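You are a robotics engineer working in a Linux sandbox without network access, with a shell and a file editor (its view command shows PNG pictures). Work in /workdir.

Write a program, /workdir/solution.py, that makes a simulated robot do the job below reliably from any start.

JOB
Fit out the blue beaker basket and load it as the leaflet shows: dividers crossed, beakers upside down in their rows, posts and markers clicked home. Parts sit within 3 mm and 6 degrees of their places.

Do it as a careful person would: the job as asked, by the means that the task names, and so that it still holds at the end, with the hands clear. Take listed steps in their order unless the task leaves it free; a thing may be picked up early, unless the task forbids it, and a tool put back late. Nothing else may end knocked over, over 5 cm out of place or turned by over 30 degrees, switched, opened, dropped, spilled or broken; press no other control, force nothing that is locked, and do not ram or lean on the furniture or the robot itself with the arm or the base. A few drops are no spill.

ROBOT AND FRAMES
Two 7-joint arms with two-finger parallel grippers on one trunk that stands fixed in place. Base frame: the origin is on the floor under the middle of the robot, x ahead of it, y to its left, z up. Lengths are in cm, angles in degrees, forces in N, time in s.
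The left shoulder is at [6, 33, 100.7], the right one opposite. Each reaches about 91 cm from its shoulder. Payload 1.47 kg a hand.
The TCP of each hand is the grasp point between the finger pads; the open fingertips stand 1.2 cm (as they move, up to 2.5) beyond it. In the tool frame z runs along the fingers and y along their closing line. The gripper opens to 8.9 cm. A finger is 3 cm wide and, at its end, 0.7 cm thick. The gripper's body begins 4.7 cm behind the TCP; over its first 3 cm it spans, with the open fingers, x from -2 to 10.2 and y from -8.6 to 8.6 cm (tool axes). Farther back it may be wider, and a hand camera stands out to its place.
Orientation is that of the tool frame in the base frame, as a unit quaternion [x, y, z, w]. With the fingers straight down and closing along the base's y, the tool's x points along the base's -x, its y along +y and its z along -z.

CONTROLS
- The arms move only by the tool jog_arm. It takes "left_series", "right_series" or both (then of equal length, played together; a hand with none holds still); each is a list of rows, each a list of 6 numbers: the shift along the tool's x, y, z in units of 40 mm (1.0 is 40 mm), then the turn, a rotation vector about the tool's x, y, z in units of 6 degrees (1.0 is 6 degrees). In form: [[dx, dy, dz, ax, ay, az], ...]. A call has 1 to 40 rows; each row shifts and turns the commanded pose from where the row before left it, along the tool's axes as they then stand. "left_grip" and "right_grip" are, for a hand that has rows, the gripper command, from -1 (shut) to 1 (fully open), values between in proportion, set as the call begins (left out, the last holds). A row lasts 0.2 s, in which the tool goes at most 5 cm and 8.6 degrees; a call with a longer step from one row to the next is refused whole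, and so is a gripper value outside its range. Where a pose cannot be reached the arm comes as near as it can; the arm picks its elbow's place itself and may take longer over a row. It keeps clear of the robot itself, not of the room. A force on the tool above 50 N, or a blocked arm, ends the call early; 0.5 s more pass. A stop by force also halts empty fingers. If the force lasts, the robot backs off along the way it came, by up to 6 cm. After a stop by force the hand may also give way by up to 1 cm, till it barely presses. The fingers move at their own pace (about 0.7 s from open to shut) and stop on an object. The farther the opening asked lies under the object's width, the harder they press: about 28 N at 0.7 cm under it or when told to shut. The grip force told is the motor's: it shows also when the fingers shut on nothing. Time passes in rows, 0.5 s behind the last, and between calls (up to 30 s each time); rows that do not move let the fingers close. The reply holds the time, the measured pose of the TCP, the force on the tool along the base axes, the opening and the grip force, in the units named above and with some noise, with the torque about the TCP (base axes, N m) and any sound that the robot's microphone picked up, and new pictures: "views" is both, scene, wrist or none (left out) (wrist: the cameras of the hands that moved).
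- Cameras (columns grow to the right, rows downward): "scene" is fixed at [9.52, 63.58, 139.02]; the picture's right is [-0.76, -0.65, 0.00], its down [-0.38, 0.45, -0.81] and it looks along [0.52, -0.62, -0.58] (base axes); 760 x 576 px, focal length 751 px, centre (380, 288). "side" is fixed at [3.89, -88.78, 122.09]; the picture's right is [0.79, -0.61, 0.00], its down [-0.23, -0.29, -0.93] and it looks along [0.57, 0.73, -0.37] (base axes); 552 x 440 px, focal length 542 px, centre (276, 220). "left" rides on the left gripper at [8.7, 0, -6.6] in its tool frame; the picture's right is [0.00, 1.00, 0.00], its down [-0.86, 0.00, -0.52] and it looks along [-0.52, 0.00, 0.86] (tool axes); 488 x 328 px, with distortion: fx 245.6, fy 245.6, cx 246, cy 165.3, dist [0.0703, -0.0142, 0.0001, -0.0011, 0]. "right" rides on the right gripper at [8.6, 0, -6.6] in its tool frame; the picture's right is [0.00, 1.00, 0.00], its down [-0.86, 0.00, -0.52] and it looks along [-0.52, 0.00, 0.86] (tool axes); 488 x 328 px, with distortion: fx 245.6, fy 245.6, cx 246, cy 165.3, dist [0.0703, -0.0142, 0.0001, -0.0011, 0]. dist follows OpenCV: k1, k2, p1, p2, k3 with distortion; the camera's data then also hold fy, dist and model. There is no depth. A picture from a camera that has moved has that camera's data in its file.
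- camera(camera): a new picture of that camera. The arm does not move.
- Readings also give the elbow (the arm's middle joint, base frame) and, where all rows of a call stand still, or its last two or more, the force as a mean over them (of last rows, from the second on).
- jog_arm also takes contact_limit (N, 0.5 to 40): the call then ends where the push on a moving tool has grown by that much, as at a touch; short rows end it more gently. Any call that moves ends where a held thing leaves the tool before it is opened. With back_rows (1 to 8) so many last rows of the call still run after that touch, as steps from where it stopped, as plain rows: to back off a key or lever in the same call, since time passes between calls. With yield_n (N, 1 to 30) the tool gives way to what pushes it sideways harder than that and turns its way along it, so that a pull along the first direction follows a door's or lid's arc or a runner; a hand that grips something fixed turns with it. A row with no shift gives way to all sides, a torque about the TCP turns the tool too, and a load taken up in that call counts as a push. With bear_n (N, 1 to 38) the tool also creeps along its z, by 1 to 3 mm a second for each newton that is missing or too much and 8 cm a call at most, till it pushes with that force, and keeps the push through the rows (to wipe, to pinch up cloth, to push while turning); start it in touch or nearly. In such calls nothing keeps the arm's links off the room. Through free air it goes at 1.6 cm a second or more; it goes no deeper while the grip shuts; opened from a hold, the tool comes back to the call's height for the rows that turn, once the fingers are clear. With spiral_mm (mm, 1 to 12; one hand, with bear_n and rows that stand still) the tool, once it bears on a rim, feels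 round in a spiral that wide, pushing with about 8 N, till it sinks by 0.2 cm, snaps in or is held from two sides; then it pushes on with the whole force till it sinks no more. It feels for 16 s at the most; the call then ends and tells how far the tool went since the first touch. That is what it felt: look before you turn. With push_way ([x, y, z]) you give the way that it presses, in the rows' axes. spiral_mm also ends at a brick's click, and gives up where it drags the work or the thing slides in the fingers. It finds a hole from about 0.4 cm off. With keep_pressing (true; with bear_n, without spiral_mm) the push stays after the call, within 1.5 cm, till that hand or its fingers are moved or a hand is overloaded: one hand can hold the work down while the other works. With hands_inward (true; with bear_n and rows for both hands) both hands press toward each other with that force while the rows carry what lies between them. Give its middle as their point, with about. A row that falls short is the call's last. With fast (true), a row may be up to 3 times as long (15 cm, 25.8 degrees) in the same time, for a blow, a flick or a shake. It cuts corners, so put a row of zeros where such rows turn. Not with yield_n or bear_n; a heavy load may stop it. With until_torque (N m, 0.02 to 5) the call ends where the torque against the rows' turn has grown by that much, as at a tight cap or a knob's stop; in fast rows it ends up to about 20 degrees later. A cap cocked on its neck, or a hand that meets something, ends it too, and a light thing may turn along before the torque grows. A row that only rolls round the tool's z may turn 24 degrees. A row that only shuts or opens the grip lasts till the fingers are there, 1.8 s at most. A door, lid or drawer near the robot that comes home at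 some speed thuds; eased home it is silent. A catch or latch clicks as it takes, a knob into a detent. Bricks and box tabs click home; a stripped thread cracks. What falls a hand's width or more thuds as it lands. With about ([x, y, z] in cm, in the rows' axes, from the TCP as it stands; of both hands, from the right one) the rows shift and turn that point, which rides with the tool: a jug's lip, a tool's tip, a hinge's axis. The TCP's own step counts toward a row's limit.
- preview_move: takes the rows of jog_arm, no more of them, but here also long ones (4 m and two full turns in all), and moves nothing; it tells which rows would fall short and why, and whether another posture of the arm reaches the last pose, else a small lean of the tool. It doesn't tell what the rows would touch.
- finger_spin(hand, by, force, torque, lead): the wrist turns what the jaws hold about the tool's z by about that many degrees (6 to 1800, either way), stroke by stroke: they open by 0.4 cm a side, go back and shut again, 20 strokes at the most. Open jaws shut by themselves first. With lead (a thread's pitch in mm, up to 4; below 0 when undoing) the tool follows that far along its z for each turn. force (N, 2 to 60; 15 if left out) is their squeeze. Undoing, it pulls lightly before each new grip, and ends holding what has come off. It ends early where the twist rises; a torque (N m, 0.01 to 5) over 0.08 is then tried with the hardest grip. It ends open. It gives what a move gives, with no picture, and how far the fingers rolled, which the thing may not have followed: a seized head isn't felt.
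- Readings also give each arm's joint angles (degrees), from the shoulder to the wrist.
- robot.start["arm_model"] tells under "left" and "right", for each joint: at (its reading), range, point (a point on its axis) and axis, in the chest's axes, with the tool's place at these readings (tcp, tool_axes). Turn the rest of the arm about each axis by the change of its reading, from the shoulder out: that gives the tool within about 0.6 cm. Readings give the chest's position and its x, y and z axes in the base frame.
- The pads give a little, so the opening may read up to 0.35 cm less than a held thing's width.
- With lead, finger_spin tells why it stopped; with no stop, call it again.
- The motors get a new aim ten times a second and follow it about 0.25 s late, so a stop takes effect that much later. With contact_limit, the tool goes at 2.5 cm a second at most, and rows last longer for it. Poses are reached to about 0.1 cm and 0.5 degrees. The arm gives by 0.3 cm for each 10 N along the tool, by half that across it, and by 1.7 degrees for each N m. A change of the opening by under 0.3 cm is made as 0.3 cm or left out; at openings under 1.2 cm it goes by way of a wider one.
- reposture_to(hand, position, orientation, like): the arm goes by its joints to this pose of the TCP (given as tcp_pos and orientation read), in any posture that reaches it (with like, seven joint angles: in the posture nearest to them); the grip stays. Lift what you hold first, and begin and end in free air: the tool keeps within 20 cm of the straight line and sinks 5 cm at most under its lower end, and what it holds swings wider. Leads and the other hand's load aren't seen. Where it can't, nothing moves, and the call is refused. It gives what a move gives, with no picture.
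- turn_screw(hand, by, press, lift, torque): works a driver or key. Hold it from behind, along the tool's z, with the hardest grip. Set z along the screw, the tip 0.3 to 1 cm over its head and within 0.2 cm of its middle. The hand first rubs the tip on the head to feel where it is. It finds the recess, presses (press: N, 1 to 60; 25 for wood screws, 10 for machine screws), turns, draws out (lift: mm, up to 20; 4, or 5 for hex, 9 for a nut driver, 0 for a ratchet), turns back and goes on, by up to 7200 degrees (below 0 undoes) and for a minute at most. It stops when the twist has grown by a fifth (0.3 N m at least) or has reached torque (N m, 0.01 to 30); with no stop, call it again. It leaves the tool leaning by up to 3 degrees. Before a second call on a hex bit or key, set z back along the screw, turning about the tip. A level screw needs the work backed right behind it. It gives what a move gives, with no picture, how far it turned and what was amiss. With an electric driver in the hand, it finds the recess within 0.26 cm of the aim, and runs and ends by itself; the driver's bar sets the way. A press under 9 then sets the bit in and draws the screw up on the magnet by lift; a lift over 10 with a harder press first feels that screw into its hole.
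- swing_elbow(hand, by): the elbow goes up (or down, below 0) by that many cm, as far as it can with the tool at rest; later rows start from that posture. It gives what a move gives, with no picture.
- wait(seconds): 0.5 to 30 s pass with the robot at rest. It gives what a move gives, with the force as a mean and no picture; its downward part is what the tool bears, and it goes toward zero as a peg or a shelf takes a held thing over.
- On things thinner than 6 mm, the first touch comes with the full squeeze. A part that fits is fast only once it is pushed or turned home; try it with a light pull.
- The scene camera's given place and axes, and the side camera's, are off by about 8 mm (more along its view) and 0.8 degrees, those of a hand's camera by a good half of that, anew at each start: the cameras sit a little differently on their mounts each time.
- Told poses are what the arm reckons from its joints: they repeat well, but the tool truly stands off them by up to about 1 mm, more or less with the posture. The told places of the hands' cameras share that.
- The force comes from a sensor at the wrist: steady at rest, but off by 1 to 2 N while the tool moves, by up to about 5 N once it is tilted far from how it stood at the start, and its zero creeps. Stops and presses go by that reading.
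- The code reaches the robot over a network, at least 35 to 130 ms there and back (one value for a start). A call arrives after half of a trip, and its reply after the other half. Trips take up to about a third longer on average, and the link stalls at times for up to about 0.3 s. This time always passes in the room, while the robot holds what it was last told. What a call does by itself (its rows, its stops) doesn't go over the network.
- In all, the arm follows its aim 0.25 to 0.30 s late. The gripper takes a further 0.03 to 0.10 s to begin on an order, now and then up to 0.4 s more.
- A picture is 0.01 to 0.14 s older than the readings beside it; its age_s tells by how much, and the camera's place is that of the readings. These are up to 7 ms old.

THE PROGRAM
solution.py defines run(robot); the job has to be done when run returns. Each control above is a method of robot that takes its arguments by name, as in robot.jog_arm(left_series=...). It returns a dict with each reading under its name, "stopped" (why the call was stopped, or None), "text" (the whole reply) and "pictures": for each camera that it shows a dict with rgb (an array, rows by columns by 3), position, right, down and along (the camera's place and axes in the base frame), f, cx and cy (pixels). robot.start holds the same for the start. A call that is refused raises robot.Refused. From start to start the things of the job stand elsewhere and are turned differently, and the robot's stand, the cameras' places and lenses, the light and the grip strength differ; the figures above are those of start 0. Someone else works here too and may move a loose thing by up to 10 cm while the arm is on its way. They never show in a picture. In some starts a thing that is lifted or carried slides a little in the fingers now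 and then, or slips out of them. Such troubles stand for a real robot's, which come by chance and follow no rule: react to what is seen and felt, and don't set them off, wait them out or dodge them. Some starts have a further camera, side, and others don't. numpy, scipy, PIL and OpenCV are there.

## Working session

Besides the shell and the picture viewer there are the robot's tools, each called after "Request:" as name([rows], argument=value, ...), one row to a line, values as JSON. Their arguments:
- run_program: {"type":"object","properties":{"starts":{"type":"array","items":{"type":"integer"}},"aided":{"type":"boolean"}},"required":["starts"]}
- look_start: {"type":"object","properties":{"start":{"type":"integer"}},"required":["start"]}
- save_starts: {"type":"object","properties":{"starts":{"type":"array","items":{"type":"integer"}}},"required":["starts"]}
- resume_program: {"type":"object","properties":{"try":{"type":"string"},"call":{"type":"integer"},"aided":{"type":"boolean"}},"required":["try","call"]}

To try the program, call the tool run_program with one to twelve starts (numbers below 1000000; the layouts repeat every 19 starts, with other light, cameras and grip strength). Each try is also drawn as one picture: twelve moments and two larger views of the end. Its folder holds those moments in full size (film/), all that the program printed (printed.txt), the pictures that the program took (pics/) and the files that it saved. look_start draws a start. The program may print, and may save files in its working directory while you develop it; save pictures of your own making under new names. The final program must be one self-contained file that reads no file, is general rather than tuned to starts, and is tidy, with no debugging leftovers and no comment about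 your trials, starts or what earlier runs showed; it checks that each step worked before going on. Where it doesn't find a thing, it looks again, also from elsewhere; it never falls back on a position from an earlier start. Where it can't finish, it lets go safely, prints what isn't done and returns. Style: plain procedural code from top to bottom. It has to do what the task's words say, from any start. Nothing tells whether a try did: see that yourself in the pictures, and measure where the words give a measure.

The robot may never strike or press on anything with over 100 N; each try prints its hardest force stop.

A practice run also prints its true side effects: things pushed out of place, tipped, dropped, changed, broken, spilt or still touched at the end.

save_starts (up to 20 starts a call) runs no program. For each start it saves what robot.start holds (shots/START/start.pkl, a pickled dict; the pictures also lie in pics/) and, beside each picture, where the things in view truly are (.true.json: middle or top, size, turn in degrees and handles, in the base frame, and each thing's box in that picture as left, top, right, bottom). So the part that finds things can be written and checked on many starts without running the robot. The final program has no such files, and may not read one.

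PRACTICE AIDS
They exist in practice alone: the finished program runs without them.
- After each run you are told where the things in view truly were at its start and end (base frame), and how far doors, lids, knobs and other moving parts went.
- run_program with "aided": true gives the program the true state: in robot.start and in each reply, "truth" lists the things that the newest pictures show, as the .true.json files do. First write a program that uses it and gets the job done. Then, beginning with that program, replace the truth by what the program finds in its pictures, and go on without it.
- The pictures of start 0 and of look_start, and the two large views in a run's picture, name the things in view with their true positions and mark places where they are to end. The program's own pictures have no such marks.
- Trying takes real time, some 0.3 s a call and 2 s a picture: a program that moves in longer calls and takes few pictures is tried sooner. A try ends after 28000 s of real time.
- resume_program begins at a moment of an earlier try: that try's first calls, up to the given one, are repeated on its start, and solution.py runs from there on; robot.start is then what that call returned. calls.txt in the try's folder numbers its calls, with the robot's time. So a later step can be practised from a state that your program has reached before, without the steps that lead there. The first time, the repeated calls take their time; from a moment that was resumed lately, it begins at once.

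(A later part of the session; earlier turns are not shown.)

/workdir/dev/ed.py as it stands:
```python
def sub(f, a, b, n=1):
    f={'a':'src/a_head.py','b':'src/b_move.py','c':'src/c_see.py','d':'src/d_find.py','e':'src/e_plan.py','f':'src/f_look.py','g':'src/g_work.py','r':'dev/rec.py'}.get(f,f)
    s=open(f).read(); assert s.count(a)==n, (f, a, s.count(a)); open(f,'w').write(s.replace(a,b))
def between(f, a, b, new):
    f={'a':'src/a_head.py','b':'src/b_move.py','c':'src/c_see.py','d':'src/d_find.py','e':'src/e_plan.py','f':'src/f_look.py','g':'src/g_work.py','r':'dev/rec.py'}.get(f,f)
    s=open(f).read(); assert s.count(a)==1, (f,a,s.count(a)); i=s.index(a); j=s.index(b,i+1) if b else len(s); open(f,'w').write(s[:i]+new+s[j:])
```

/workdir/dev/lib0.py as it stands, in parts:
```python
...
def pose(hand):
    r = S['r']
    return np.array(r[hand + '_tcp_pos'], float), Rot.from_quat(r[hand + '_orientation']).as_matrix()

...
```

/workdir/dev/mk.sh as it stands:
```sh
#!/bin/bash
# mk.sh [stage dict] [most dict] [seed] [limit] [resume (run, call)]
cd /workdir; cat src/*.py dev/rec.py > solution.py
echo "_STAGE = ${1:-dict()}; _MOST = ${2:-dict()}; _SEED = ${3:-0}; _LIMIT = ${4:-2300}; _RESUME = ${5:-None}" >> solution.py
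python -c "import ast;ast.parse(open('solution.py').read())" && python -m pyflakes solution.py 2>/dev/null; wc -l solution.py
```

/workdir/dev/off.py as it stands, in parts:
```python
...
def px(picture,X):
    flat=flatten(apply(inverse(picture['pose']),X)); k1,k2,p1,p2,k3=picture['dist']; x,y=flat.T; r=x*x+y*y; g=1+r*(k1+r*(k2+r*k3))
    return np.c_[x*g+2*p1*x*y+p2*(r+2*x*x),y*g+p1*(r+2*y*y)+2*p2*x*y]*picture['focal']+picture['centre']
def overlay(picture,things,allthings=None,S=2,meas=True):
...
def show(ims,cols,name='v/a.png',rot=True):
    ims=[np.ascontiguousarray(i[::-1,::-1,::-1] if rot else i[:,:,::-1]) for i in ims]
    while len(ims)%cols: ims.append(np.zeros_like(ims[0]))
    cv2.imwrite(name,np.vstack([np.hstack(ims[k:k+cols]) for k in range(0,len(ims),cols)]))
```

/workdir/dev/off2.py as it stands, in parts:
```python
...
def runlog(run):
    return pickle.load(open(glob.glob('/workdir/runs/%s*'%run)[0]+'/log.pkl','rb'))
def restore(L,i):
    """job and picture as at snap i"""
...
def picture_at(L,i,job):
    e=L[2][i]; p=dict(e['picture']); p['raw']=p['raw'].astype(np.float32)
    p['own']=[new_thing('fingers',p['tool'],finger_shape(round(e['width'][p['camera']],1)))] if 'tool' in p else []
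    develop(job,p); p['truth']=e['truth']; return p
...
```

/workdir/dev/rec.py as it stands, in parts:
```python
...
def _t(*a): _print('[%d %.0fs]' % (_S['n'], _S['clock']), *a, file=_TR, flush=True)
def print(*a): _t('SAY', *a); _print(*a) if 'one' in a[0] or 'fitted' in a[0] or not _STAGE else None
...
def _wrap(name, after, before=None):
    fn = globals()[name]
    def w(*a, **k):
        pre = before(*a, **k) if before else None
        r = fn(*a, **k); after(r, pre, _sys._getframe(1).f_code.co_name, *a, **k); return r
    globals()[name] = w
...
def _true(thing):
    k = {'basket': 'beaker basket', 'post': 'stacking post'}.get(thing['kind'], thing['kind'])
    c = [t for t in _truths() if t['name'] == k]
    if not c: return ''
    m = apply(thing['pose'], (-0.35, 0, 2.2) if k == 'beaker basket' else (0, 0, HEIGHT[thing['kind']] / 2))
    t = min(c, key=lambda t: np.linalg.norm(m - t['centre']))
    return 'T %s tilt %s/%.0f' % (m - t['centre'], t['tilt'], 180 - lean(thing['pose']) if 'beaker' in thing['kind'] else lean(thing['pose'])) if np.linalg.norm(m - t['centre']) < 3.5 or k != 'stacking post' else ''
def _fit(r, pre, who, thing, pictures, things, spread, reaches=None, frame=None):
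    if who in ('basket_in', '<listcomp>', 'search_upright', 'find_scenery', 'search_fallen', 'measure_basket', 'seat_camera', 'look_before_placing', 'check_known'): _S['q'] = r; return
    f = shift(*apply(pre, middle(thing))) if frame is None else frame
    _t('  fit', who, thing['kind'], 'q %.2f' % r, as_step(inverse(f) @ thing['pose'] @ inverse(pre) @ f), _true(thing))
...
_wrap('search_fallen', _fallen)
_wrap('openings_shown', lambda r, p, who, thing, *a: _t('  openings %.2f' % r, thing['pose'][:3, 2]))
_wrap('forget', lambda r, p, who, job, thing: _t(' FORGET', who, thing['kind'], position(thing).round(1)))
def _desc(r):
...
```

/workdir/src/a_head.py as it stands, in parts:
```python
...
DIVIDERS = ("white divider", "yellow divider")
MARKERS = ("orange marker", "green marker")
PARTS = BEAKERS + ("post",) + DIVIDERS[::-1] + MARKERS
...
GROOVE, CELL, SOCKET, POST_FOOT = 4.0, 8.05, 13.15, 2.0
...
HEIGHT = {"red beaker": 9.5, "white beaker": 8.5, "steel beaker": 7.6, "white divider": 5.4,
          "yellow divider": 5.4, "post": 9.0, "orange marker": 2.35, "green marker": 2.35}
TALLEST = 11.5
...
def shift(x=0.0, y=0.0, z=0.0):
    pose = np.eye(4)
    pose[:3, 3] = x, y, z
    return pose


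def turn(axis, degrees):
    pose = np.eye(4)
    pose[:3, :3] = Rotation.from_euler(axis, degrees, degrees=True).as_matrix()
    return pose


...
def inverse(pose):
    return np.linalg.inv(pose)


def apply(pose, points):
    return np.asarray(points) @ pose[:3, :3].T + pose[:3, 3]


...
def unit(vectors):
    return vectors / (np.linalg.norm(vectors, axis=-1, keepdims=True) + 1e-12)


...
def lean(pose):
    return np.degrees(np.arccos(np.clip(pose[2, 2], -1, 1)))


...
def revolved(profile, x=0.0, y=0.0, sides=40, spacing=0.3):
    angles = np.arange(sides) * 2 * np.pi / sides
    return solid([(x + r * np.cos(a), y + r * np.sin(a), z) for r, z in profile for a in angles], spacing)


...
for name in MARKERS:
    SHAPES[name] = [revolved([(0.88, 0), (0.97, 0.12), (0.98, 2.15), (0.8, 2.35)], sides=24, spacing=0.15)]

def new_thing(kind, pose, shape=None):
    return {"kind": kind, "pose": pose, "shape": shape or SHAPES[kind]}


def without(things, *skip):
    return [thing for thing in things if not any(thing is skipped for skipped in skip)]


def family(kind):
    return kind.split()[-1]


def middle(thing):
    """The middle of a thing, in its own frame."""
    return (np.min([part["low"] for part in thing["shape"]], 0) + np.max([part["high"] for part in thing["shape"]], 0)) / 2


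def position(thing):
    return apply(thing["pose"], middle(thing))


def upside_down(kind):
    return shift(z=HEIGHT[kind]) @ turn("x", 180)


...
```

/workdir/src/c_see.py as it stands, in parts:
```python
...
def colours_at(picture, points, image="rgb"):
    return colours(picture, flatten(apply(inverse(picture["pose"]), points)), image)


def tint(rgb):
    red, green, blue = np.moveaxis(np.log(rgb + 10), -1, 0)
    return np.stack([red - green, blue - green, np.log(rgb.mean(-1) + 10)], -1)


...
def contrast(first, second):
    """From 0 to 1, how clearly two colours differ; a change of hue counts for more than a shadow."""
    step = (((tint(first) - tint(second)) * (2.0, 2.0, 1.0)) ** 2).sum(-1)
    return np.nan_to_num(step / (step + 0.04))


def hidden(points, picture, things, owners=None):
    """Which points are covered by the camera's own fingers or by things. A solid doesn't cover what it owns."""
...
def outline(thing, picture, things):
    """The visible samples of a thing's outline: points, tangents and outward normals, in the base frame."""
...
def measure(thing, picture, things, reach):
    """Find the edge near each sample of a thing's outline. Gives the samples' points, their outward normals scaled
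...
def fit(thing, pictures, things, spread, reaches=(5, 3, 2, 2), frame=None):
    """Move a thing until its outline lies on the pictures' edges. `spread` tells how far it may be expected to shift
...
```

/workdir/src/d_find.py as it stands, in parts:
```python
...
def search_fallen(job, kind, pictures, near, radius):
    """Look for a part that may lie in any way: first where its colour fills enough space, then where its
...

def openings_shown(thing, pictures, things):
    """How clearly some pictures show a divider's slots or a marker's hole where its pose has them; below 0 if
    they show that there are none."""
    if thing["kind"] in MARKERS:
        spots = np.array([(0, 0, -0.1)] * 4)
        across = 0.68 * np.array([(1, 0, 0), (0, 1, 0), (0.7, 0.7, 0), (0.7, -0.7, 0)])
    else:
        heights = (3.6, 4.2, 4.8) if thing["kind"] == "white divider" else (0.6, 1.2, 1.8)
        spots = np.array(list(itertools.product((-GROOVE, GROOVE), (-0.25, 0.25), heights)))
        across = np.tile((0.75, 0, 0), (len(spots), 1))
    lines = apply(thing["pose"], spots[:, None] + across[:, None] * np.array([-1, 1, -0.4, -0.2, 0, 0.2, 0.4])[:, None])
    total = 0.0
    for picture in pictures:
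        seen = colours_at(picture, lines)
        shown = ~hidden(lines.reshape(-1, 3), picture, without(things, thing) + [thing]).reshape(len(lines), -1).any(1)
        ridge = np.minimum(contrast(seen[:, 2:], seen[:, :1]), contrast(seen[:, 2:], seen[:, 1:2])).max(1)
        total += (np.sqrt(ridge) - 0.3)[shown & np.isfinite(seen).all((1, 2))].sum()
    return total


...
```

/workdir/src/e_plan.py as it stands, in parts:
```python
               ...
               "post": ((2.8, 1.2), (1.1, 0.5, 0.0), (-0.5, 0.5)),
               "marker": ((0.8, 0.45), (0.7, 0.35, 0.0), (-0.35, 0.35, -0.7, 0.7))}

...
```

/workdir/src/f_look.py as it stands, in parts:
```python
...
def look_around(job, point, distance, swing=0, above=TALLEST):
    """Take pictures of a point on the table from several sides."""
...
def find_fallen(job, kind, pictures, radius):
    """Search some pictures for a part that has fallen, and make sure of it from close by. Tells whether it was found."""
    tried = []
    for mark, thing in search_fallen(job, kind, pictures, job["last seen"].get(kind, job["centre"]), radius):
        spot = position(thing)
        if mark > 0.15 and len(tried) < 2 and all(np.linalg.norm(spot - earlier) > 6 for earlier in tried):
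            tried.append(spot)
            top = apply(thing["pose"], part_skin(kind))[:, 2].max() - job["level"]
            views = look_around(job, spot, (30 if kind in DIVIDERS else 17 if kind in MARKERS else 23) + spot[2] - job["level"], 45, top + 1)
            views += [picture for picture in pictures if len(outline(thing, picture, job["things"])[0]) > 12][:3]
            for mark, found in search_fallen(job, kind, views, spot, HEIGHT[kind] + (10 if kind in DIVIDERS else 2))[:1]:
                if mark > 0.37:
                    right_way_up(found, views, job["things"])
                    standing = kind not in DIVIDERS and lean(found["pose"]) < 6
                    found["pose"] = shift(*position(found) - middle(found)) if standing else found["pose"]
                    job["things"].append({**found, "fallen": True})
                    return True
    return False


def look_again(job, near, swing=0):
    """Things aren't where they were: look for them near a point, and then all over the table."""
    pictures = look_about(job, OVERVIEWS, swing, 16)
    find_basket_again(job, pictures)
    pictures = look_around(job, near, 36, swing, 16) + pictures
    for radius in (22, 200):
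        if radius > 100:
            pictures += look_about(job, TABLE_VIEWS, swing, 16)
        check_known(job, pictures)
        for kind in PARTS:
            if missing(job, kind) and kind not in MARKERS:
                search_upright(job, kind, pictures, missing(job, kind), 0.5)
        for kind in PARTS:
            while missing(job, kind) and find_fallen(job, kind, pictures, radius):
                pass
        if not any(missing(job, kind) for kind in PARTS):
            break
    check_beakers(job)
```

View /workdir/v/a.png

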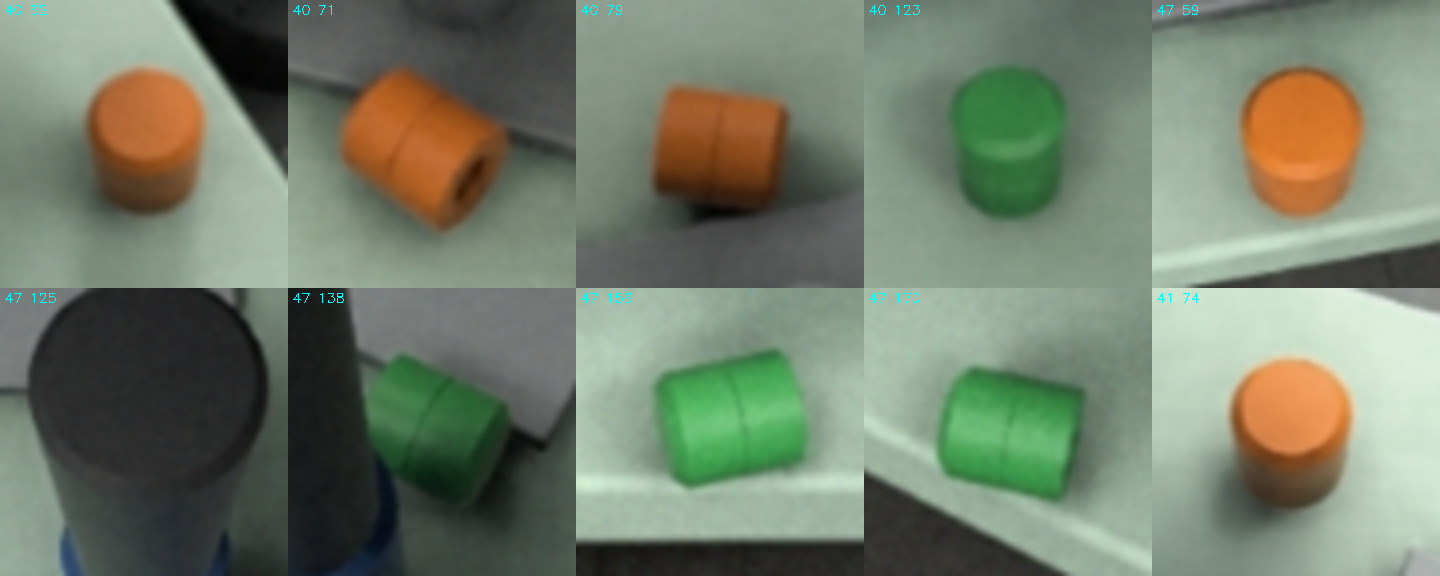

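```bash
cd /workdir; python - <<'E'
exec(open('dev/ed.py').read())
between('d','def openings_shown(',None,'''def slots_shown(divider, pictures, things):
    """How clearly some pictures show a divider's slots where its pose has them; below 0 if they show none."""
    heights = (3.6, 4.2, 4.8) if divider["kind"] == "white divider" else (0.6, 1.2, 1.8)
    spots = np.array(list(itertools.product((-GROOVE, GROOVE), (-0.25, 0.25), heights)))
    lines = apply(divider["pose"], spots[:, None] + np.outer((-0.75, 0.75, -0.3, -0.15, 0, 0.15, 0.3), (1, 0, 0)))
    total = 0.0
    for picture in pictures:
        seen = colours_at(picture, lines)
        shown = ~hidden(lines.reshape(-1, 3), picture, things + [divider]).reshape(len(lines), -1).any(1)
        ridge = np.minimum(contrast(seen[:, 2:], seen[:, :1]), contrast(seen[:, 2:], seen[:, 1:2])).max(1)
        total += (np.sqrt(ridge) - 0.3)[shown & np.isfinite(seen).all((1, 2))].sum()
    return total


def hole_shown(marker, picture, things):
    """Above 0 if the marker's end that faces a camera is dark in its middle, or plain, just as its pose has it."""
    facing = unit(apply(inverse(marker["pose"]), picture["pose"][:3, 3]) - middle(marker))[2]
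    circle = np.array([(np.cos(angle), np.sin(angle), 0) for angle in np.arange(12) * np.pi / 6])
    points = apply(marker["pose"], np.r_[0.2 * circle, 0.68 * circle] + (0, 0, HEIGHT[marker["kind"]] * (facing > 0)))
    seen = colours_at(picture, points).mean(1)
    if not np.isfinite(seen).all() or hidden(points, picture, things).any():
        return 0.0
    darkness = np.clip(1 - np.median(seen[:12]) / np.median(seen[12:]), 0.08, 0.45)
    return (0.16 - darkness) * np.sign(facing) * np.clip(4 * abs(facing) - 0.4, 0, 1)


def marker_mark(marker, pose, pictures, things):
    """How well some close pictures, each by itself, show a marker turned as in a pose."""
    marks = []
    for picture in pictures:
        trial = {**marker, "pose": pose}
        marks.append(fit(trial, [picture], things, (0.15, 0.15, 0.1, 0, 0, 0), (4, 2)) + hole_shown(trial, picture, things))
    return np.mean(marks)


def resting_poses(marker):
    """A marker where it is, standing on either end or lying in any direction."""
    ways = [(0, 0), (180, 0)] + [(90, yaw) for yaw in range(0, 360, 15)]
    return [shift(*position(marker)) @ turn("z", yaw) @ turn("y", tip) @ shift(*-middle(marker)) for tip, yaw in ways]


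def settle(thing, pictures, things):
    """The outline of a divider or a marker leaves open which way it lies: its openings tell that."""
    poses = [thing["pose"], thing["pose"] @ upside_down(thing["kind"])]
    if thing["kind"] in DIVIDERS:
        thing["pose"] = max(poses, key=lambda pose: slots_shown({**thing, "pose": pose}, pictures, things))
    elif thing["kind"] in MARKERS:
        poses += resting_poses(thing)
        marks = np.array([marker_mark(thing, pose, pictures, things) for pose in poses])
        marks[:2] -= 0.1
        thing["pose"] = poses[marks.argmax()]
        fit(thing, pictures, things, (0.3, 0.3, 0.3, 0, 0, 3), (4, 3, 2))
''')
sub('r',"_wrap('openings_shown',","_wrap('slots_shown',")
E
cat > dev/u6.py <<'E'
exec(open('dev/off2.py').read())
for d in sorted(glob.glob('runs/01[01]_*')):
    run=d[5:]; L=runlog(run)
    for i,e in enumerate(L[2]):
        if e['who']!='take': continue
        job,p=restore(L,i)
        tl=p['tool']; spot=tl[:3,3]-(0,0,6.5)
        t=min([t for t in job['things'] if t['kind'] in PARTS],key=lambda t:np.linalg.norm(position(t)-spot))
        if t['kind'] not in MARKERS: continue
        o=without(job['things'],t); t0=time.time()
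        fit(t,[p],o,(.3,.3,0,0,0,0),(8,5,3,2))
        P=resting_poses(t); m=np.array([marker_mark(t,q,[p],o) for q in P]); k=2+m[2:].argmax()
        print(run,i,t['kind'][:3],'up %.2f down %.2f lying %.2f (flip %.2f)'%(m[0],m[1],m[k],m[2+(k-2+12)%24]),P[k][:3,2],'t %.1f'%(time.time()-t0))
E
python dev/u6.py
```

```text
010_start19 60 ora up 0.98 down 0.82 lying 0.52 (flip 0.42) [-1.  0.  0.] t 0.2
010_start19 62 gre up 0.97 down 0.81 lying 0.71 (flip 0.58) [-1.  0.  0.] t 0.2
010_start35 103 ora up 0.98 down 0.82 lying 0.56 (flip 0.51) [-0.97 -0.26  0.  ] t 0.2
010_start35 105 gre up 0.99 down 0.82 lying 0.73 (flip 0.63) [-1.  0.  0.] t 0.2
010_start37 72 ora up 0.81 down 0.65 lying 0.58 (flip 0.54) [1. 0. 0.] t 0.2
010_start37 79 ora up 0.89 down 0.73 lying 0.58 (flip 0.53) [ 0.87 -0.5   0.  ] t 0.2
010_start37 81 gre up 0.98 down 0.82 lying 0.65 (flip 0.42) [-1.  0.  0.] t 0.2
011_start30 107 ora up 0.88 down 0.72 lying 0.76 (flip 0.29) [-1.  0.  0.] t 0.2
011_start30 158 gre up 0.82 down 0.65 lying 0.84 (flip 0.67) [-0.97 -0.26  0.  ] t 0.2
011_start30 172 gre up 0.64 down 0.45 lying 0.97 (flip 0.78) [-0.71 -0.71  0.  ] t 0.2
011_start35 89 ora up 0.98 down 0.82 lying 0.56 (flip 0.47) [-0.97 -0.26  0.  ] t 0.2
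011_start35 98 ora up 0.98 down 0.82 lying 0.54 (flip 0.51) [1. 0. 0.] t 0.2
011_start35 100 gre up 0.97 down 0.81 lying 0.70 (flip 0.58) [-1.  0.  0.] t 0.2
011_start40 62 ora up 0.92 down 0.77 lying 0.57 (flip 0.40) [0.26 0.97 0.  ] t 0.2
011_start40 71 ora up 0.53 down 0.38 lying 0.82 (flip 0.82) [-0.26 -0.97  0.  ] t 0.2
011_start40 79 ora up 0.58 down 0.43 lying 0.64 (flip 0.63) [-0.26 -0.97  0.  ] t 0.2
011_start40 123 gre up 0.98 down 0.83 lying 0.60 (flip 0.54) [1. 0. 0.] t 0.2
011_start41 74 ora up 0.73 down 0.58 lying 0.58 (flip 0.44) [0.97 0.26 0.  ] t 0.2
011_start41 139 gre up 0.97 down 0.81 lying 0.76 (flip 0.70) [-0.87  0.5   0.  ] t 0.2
011_start45 87 ora up 0.72 down 0.58 lying 0.60 (flip 0.41) [-1.  0.  0.] t 0.2
011_start45 89 gre up 0.98 down 0.82 lying 0.59 (flip 0.37) [0.87 0.5  0.  ] t 0.2
011_start47 59 ora up 0.98 down 0.82 lying 0.59 (flip 0.45) [-0.97  0.26  0.  ] t 0.2
011_start47 111 gre up 0.73 down 0.58 lying 0.67 (flip 0.26) [-0.97 -0.26  0.  ] t 0.2
011_start47 125 gre up 0.00 down 0.00 lying 0.00 (flip 0.00) [1. 0. 0.] t 0.2
011_start47 138 gre up 0.58 down 0.41 lying 0.82 (flip 0.77) [1. 0. 0.] t 0.2
011_start47 156 gre up 0.43 down 0.25 lying 0.76 (flip 0.71) [-0.26  0.97  0.  ] t 0.2
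011_start47 170 gre up 0.57 down 0.41 lying 0.77 (flip 0.74) [-0.26  0.97  0.  ] t 0.2
```

```bash
cd /workdir; cat > dev/u7.py <<'E'
exec(open('dev/off2.py').read())
ims=[]
for run,i in (('011_start30',158),('011_start30',172),('011_start40',71),('011_start40',79),('011_start41',74),('011_start45',87),('011_start47',111),('011_start47',156),('011_start47',170),('010_start37',72)):
        L=runlog(run); job,p=restore(L,i)
        tl=p['tool']; spot=tl[:3,3]-(0,0,6.5)
        t=min([t for t in job['things'] if t['kind'] in PARTS],key=lambda t:np.linalg.norm(position(t)-spot))
        o=without(job['things'],t)
        fit(t,[p],o,(.3,.3,0,0,0,0),(8,5,3,2))
        P=resting_poses(t); m=np.array([marker_mark(t,q,[p],o) for q in P]); t['pose']=P[m.argmax()]
        q=fit(t,[p],o,(0.15, 0.15, 0.1, 0, 0, 0), (4, 2)); print(run,i,q,hole_shown(t,p,o),position(t),tint(colours_at(p,position(t)[None])), unit(apply(inverse(t["pose"]), p["pose"][:3, 3]) - middle(t))[2])
        im=overlay(p,[t],o+[t],4); u,v=(4*px(p,position(t)[None])[0]).astype(int)
        ims.append(im[v-140:v+140,u-140:u+140])
show(ims,5)
E
python dev/u7.py
```

```text
011_start30 158 0.7609479758186316 0.07999999821186066 [56.68 24.57 75.4 ] [[-0.74 -0.58  4.71]] 0.5474741358396392
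011_start30 172 0.8901734631185267 0.07999999821186066 [50.29 18.83 75.46] [[-0.71 -0.57  4.39]] 0.5476891054127233
011_start40 71 0.7466654490967368 0.07339999014996544 [39.97 31.6  75.06] [[ 0.54 -0.65  4.85]] 0.3293749743455722
011_start40 79 0.6365668380042878 -0.0 [40.14 31.68 75.18] [[ 0.58 -0.86  4.43]] -0.05676449098078705
011_start41 74 0.6530197148791783 0.07999999821186066 [34.13 19.73 75.18] [[ 0.46 -0.54  5.04]] 0.9213940814678028
011_start45 87 0.6412374039060433 0.07999999821186066 [42.88  2.59 75.07] [[ 0.46 -0.5   4.88]] 0.915331780063514
011_start47 111 0.6547134476100037 0.07999999821186066 [42.55 30.65 75.37] [[-0.49 -0.43  4.7 ]] 0.9100327003227926
011_start47 156 0.7398892564429793 0.022123055272229398 [30.91 17.83 74.77] [[-0.52 -0.44  5.05]] 0.16913454927099447
011_start47 170 0.769277332631698 -0.0037701595122778177 [30.82 17.91 74.84] [[-0.54 -0.46  4.96]] -0.13975766833061565
010_start37 72 0.7337324384491053 0.07999999821186066 [23.21 31.37 75.03] [[ 0.52 -0.6   4.92]] 0.9214545692190295
```

View /workdir/v/a.png

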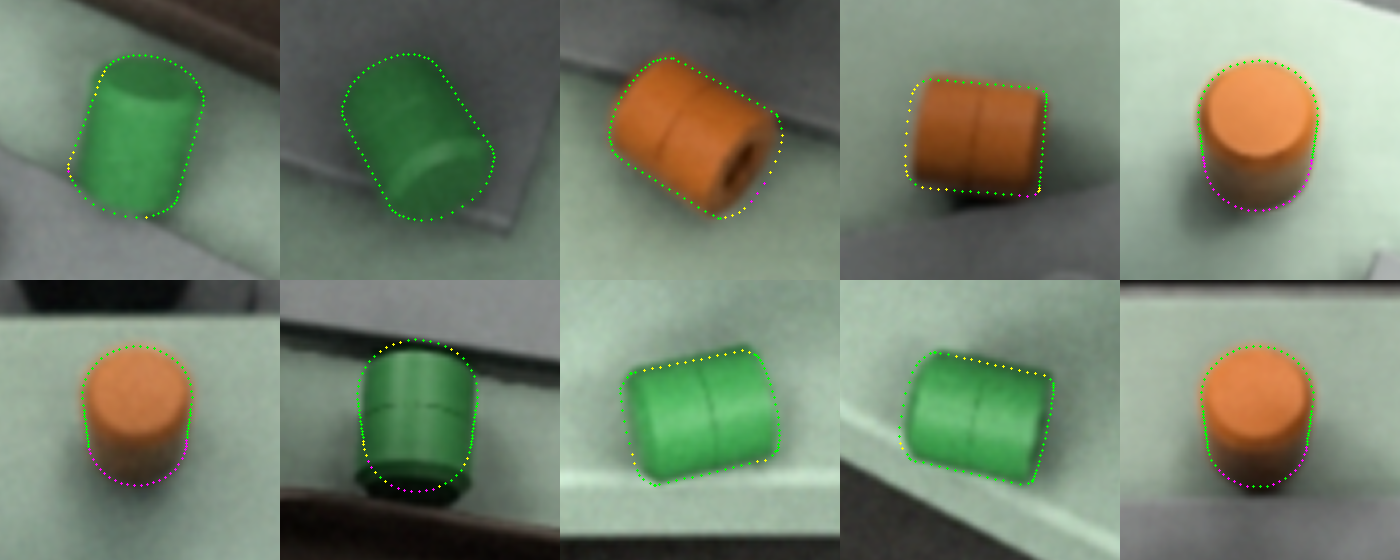

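```bash
cd /workdir; cat > dev/u8.py <<'E'
exec(open('dev/off2.py').read())
cases=[]
for run,i in (('011_start30',158),('011_start30',172),('011_start40',71),('011_start40',79),('011_start47',156),('011_start47',170),('011_start47',138),('011_start47',59),('011_start40',123),('011_start35',89),('011_start35',100)):
        L=runlog(run); job,p=restore(L,i)
        tl=p['tool']; spot=tl[:3,3]-(0,0,6.5)
        t=min([t for t in job['things'] if t['kind'] in PARTS],key=lambda t:np.linalg.norm(position(t)-spot))
        o=without(job['things'],t)
        fit(t,[p],o,(.3,.3,0,0,0,0),(8,5,3,2))
        P=resting_poses(t); m=np.array([marker_mark(t,q,[p],o) for q in P]); t['pose']=P[m.argmax()]
        out=[]
        for H in (2.0,2.1,2.2,2.3,2.4):
            sh=[revolved([(0.93, 0), (0.99, 0.08), (0.99, H-0.18), (0.83, H)], sides=24, spacing=0.15)]
            tt=new_thing(t['kind'],t['pose']@shift(z=(2.35-H)/2),sh)
            fit(tt,[p],o,(.5,.5,.5,0.1,0.1,8),(5,4,3,2,2))
            _,_,off,g=measure(tt,p,o,3)
            out.append('%.2f(z%.2f)'%(np.sqrt((g*np.minimum(off**2,4)).sum()/g.sum()),position(tt)[2]-job['level']))
        print(run,i,t['kind'][:3],round(lean(t['pose'])),*out)
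E
python dev/u8.py
```

```text
011_start30 158 gre 90 0.73(z1.63) 0.52(z1.64) 0.44(z1.38) 0.44(z1.20) 0.53(z1.13)
011_start30 172 gre 90 0.82(z1.60) 0.40(z1.76) 0.28(z1.59) 0.30(z1.40) 0.30(z1.23)
011_start40 71 ora 90 0.51(z1.26) 0.33(z1.03) 0.26(z0.79) 0.41(z0.66) 0.74(z0.57)
011_start40 79 ora 90 0.60(z1.10) 0.66(z0.95) 0.46(z1.06) 0.61(z0.73) 0.94(z1.11)
011_start47 156 gre 90 0.62(z1.42) 0.33(z1.32) 0.33(z1.07) 0.46(z0.81) 0.63(z0.53)
011_start47 170 gre 90 0.58(z1.32) 0.29(z1.34) 0.24(z1.11) 0.41(z0.81) 0.61(z0.06)
011_start47 138 gre 90 0.64(z1.17) 0.59(z1.02) 0.29(z1.04) 0.38(z0.74) 0.68(z0.73)
011_start47 59 ora 0 0.42(z1.16) 0.27(z1.39) 0.21(z1.28) 0.17(z1.17) 0.13(z1.04)
011_start40 123 gre 0 0.51(z1.56) 0.28(z1.42) 0.22(z1.24) 0.17(z1.07) 0.19(z0.89)
011_start35 89 ora 0 0.50(z1.39) 0.34(z1.21) 0.23(z1.04) 0.20(z0.86) 0.22(z0.69)
011_start35 100 gre 0 0.50(z1.60) 0.41(z1.40) 0.33(z1.20) 0.30(z1.03) 0.32(z0.86)
```

```bash
cd /workdir; python - <<'E'
exec(open('dev/ed.py').read())
sub('a','"orange marker": 2.35, "green marker": 2.35}','"orange marker": 2.2, "green marker": 2.2}')
sub('a','[(0.88, 0), (0.97, 0.12), (0.98, 2.15), (0.8, 2.35)]','[(0.93, 0), (0.99, 0.08), (0.99, 2.02), (0.83, 2.2)]')
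sub('e','"marker": ((0.8, 0.45),','"marker": ((0.7, 0.4),')
E
python dev/u6.py; cat > dev/u5.py <<'E'
exec(open('dev/off2.py').read())
import sys
for run,kind,idx,near in (('011_start40','orange marker',[67,68,69,70],(40,31.6,75)),('011_start40','orange marker',[76,77,78,71,79],(40,31.6,75)),('011_start40','orange marker',[71,79],(40,31.6,75)),('011_start47','green marker',[116,117,118,119],(38.8,26,75)),('011_start47','green marker',[147,148,149,150,170],(30.8,18,75)),('011_start47','green marker',[156,170],(30.8,18,75)),('011_start41','orange marker',[79,80,81,82],(35.5,11.4,75))):
    L=runlog(run); job,p=restore(L,idx[0]); pics=[picture_at(L,i,job) for i in idx]
    job['things']=[t for t in job['things'] if t['kind']!=kind]
    r=search_fallen(job,kind,pics,np.array(near),5)
    for m,t in r[:1]:
        print(run,round(m,2),position(t),t['pose'][:3,2],end=' -> ')
        settle(t,pics,job['things']); print(position(t),t['pose'][:3,2])
E
python dev/u5.py
```

```text
010_start19 60 ora up 0.98 down 0.82 lying 0.72 (flip 0.64) [-0.97 -0.26  0.  ] t 0.2
010_start19 62 gre up 0.95 down 0.79 lying 0.81 (flip 0.65) [-1.  0.  0.] t 0.2
010_start35 103 ora up 0.97 down 0.81 lying 0.78 (flip 0.62) [-0.97 -0.26  0.  ] t 0.2
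010_start35 105 gre up 0.98 down 0.82 lying 0.86 (flip 0.70) [-1.  0.  0.] t 0.2
010_start37 72 ora up 0.81 down 0.64 lying 0.76 (flip 0.26) [-1.  0.  0.] t 0.2
010_start37 79 ora up 0.88 down 0.72 lying 0.75 (flip 0.37) [-0.97  0.26  0.  ] t 0.2
010_start37 81 gre up 0.97 down 0.81 lying 0.75 (flip 0.25) [-1.  0.  0.] t 0.2
011_start30 107 ora up 0.88 down 0.72 lying 0.68 (flip 0.29) [-1.  0.  0.] t 0.2
011_start30 158 gre up 0.75 down 0.60 lying 0.83 (flip 0.68) [-0.97 -0.26  0.  ] t 0.2
011_start30 172 gre up 0.66 down 0.46 lying 0.92 (flip 0.73) [-0.71 -0.71  0.  ] t 0.2
011_start35 89 ora up 0.97 down 0.81 lying 0.71 (flip 0.62) [-0.97 -0.26  0.  ] t 0.2
011_start35 98 ora up 0.98 down 0.82 lying 0.72 (flip 0.62) [-1.  0.  0.] t 0.2
011_start35 100 gre up 0.96 down 0.80 lying 0.84 (flip 0.69) [-1.  0.  0.] t 0.2
011_start40 62 ora up 0.92 down 0.76 lying 0.62 (flip 0.37) [-0.5  -0.87  0.  ] t 0.2
011_start40 71 ora up 0.54 down 0.39 lying 0.98 (flip 0.79) [0.26 0.97 0.  ] t 0.2
011_start40 79 ora up 0.59 down 0.45 lying 0.80 (flip 0.75) [0.26 0.97 0.  ] t 0.2
011_start40 123 gre up 0.98 down 0.82 lying 0.82 (flip 0.66) [-1.  0.  0.] t 0.2
011_start41 74 ora up 0.74 down 0.58 lying 0.52 (flip 0.25) [-1.  0.  0.] t 0.2
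011_start41 139 gre up 0.98 down 0.82 lying 0.87 (flip 0.71) [-0.87  0.5   0.  ] t 0.2
011_start45 87 ora up 0.73 down 0.56 lying 0.62 (flip 0.34) [-1.  0.  0.] t 0.2
011_start45 89 gre up 0.97 down 0.81 lying 0.57 (flip 0.35) [-0.97 -0.26  0.  ] t 0.2
011_start47 59 ora up 0.98 down 0.82 lying 0.50 (flip 0.42) [-0.97  0.26  0.  ] t 0.2
011_start47 111 gre up 0.73 down 0.53 lying 0.73 (flip 0.27) [-0.97 -0.26  0.  ] t 0.2
011_start47 125 gre up 0.00 down 0.00 lying 0.00 (flip 0.00) [1. 0. 0.] t 0.2
011_start47 138 gre up 0.59 down 0.42 lying 0.87 (flip 0.75) [1. 0. 0.] t 0.2
011_start47 156 gre up 0.42 down 0.25 lying 0.86 (flip 0.71) [-0.26  0.97  0.  ] t 0.2
011_start47 170 gre up 0.57 down 0.43 lying 0.87 (flip 0.87) [-0.26  0.97  0.  ] t 0.2
011_start40 0.86 [40.15 31.74 74.96] [0.33 0.94 0.06] -> [40.13 31.66 74.95] [-0.31 -0.95  0.  ]
011_start40 0.56 [40.27 31.82 74.71] [-0.34  0.3   0.89] -> [40.1  31.77 74.95] [0.32 0.95 0.  ]
011_start40 0.9 [40.08 31.77 74.95] [ 0.34  0.94 -0.03] -> [40.08 31.77 74.95] [ 0.33  0.94 -0.03]
011_start47 0.63 [38.76 26.1  75.32] [-0.32  0.28 -0.91] -> [39.   26.18 74.95] [ 1.   -0.02  0.  ]
011_start47 0.71 [30.8  17.86 74.93] [-0.26  0.97 -0.03] -> [30.8  17.86 74.93] [-0.26  0.97  0.  ]
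011_start47 0.83 [30.73 17.82 75.08] [-0.25  0.97 -0.01] -> [30.74 17.82 75.08] [-0.26  0.97  0.  ]
011_start41 0.74 [35.51 11.45 75.06] [-0.02 -0.03  1.  ] -> [35.52 11.46 75.07] [0. 0. 1.]
```

```bash
cd /workdir; python - <<'E'
exec(open('dev/ed.py').read())
between('f','            views = look_around(job, spot,','def look_again(','''            distance = {"divider": 30, "marker": 17}.get(family(kind), 23) + spot[2] - job["level"]
            close = look_around(job, spot, distance, 45, top + 1)
            views = close + [picture for picture in pictures if len(outline(thing, picture, job["things"])[0]) > 12][:3]
            for mark, found in search_fallen(job, kind, views, spot, HEIGHT[kind] + (10 if kind in DIVIDERS else 2))[:1]:
                if mark > 0.37:
                    settle(found, close, job["things"])
                    standing = kind not in DIVIDERS and lean(found["pose"]) < 6
                    found["pose"] = shift(*position(found) - middle(found)) if standing else found["pose"]
                    job["things"].append({**found, "fallen": True})
                    return True
    return False


''')
sub('r',"'look_before_placing', 'check_known'):","'look_before_placing', 'check_known', 'marker_mark'):")
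sub('r',"_wrap('forget',","_wrap('settle', lambda r, p, who, thing, *a: _t('  settled', position(thing), thing['pose'][:3, 2], _true(thing)))\n_wrap('forget',")
E
dev/mk.sh "dict(beaker=.15,marker=.9)" "dict(marker=2,beaker=1)" 1 2600
```

```text
2115 solution.py
```

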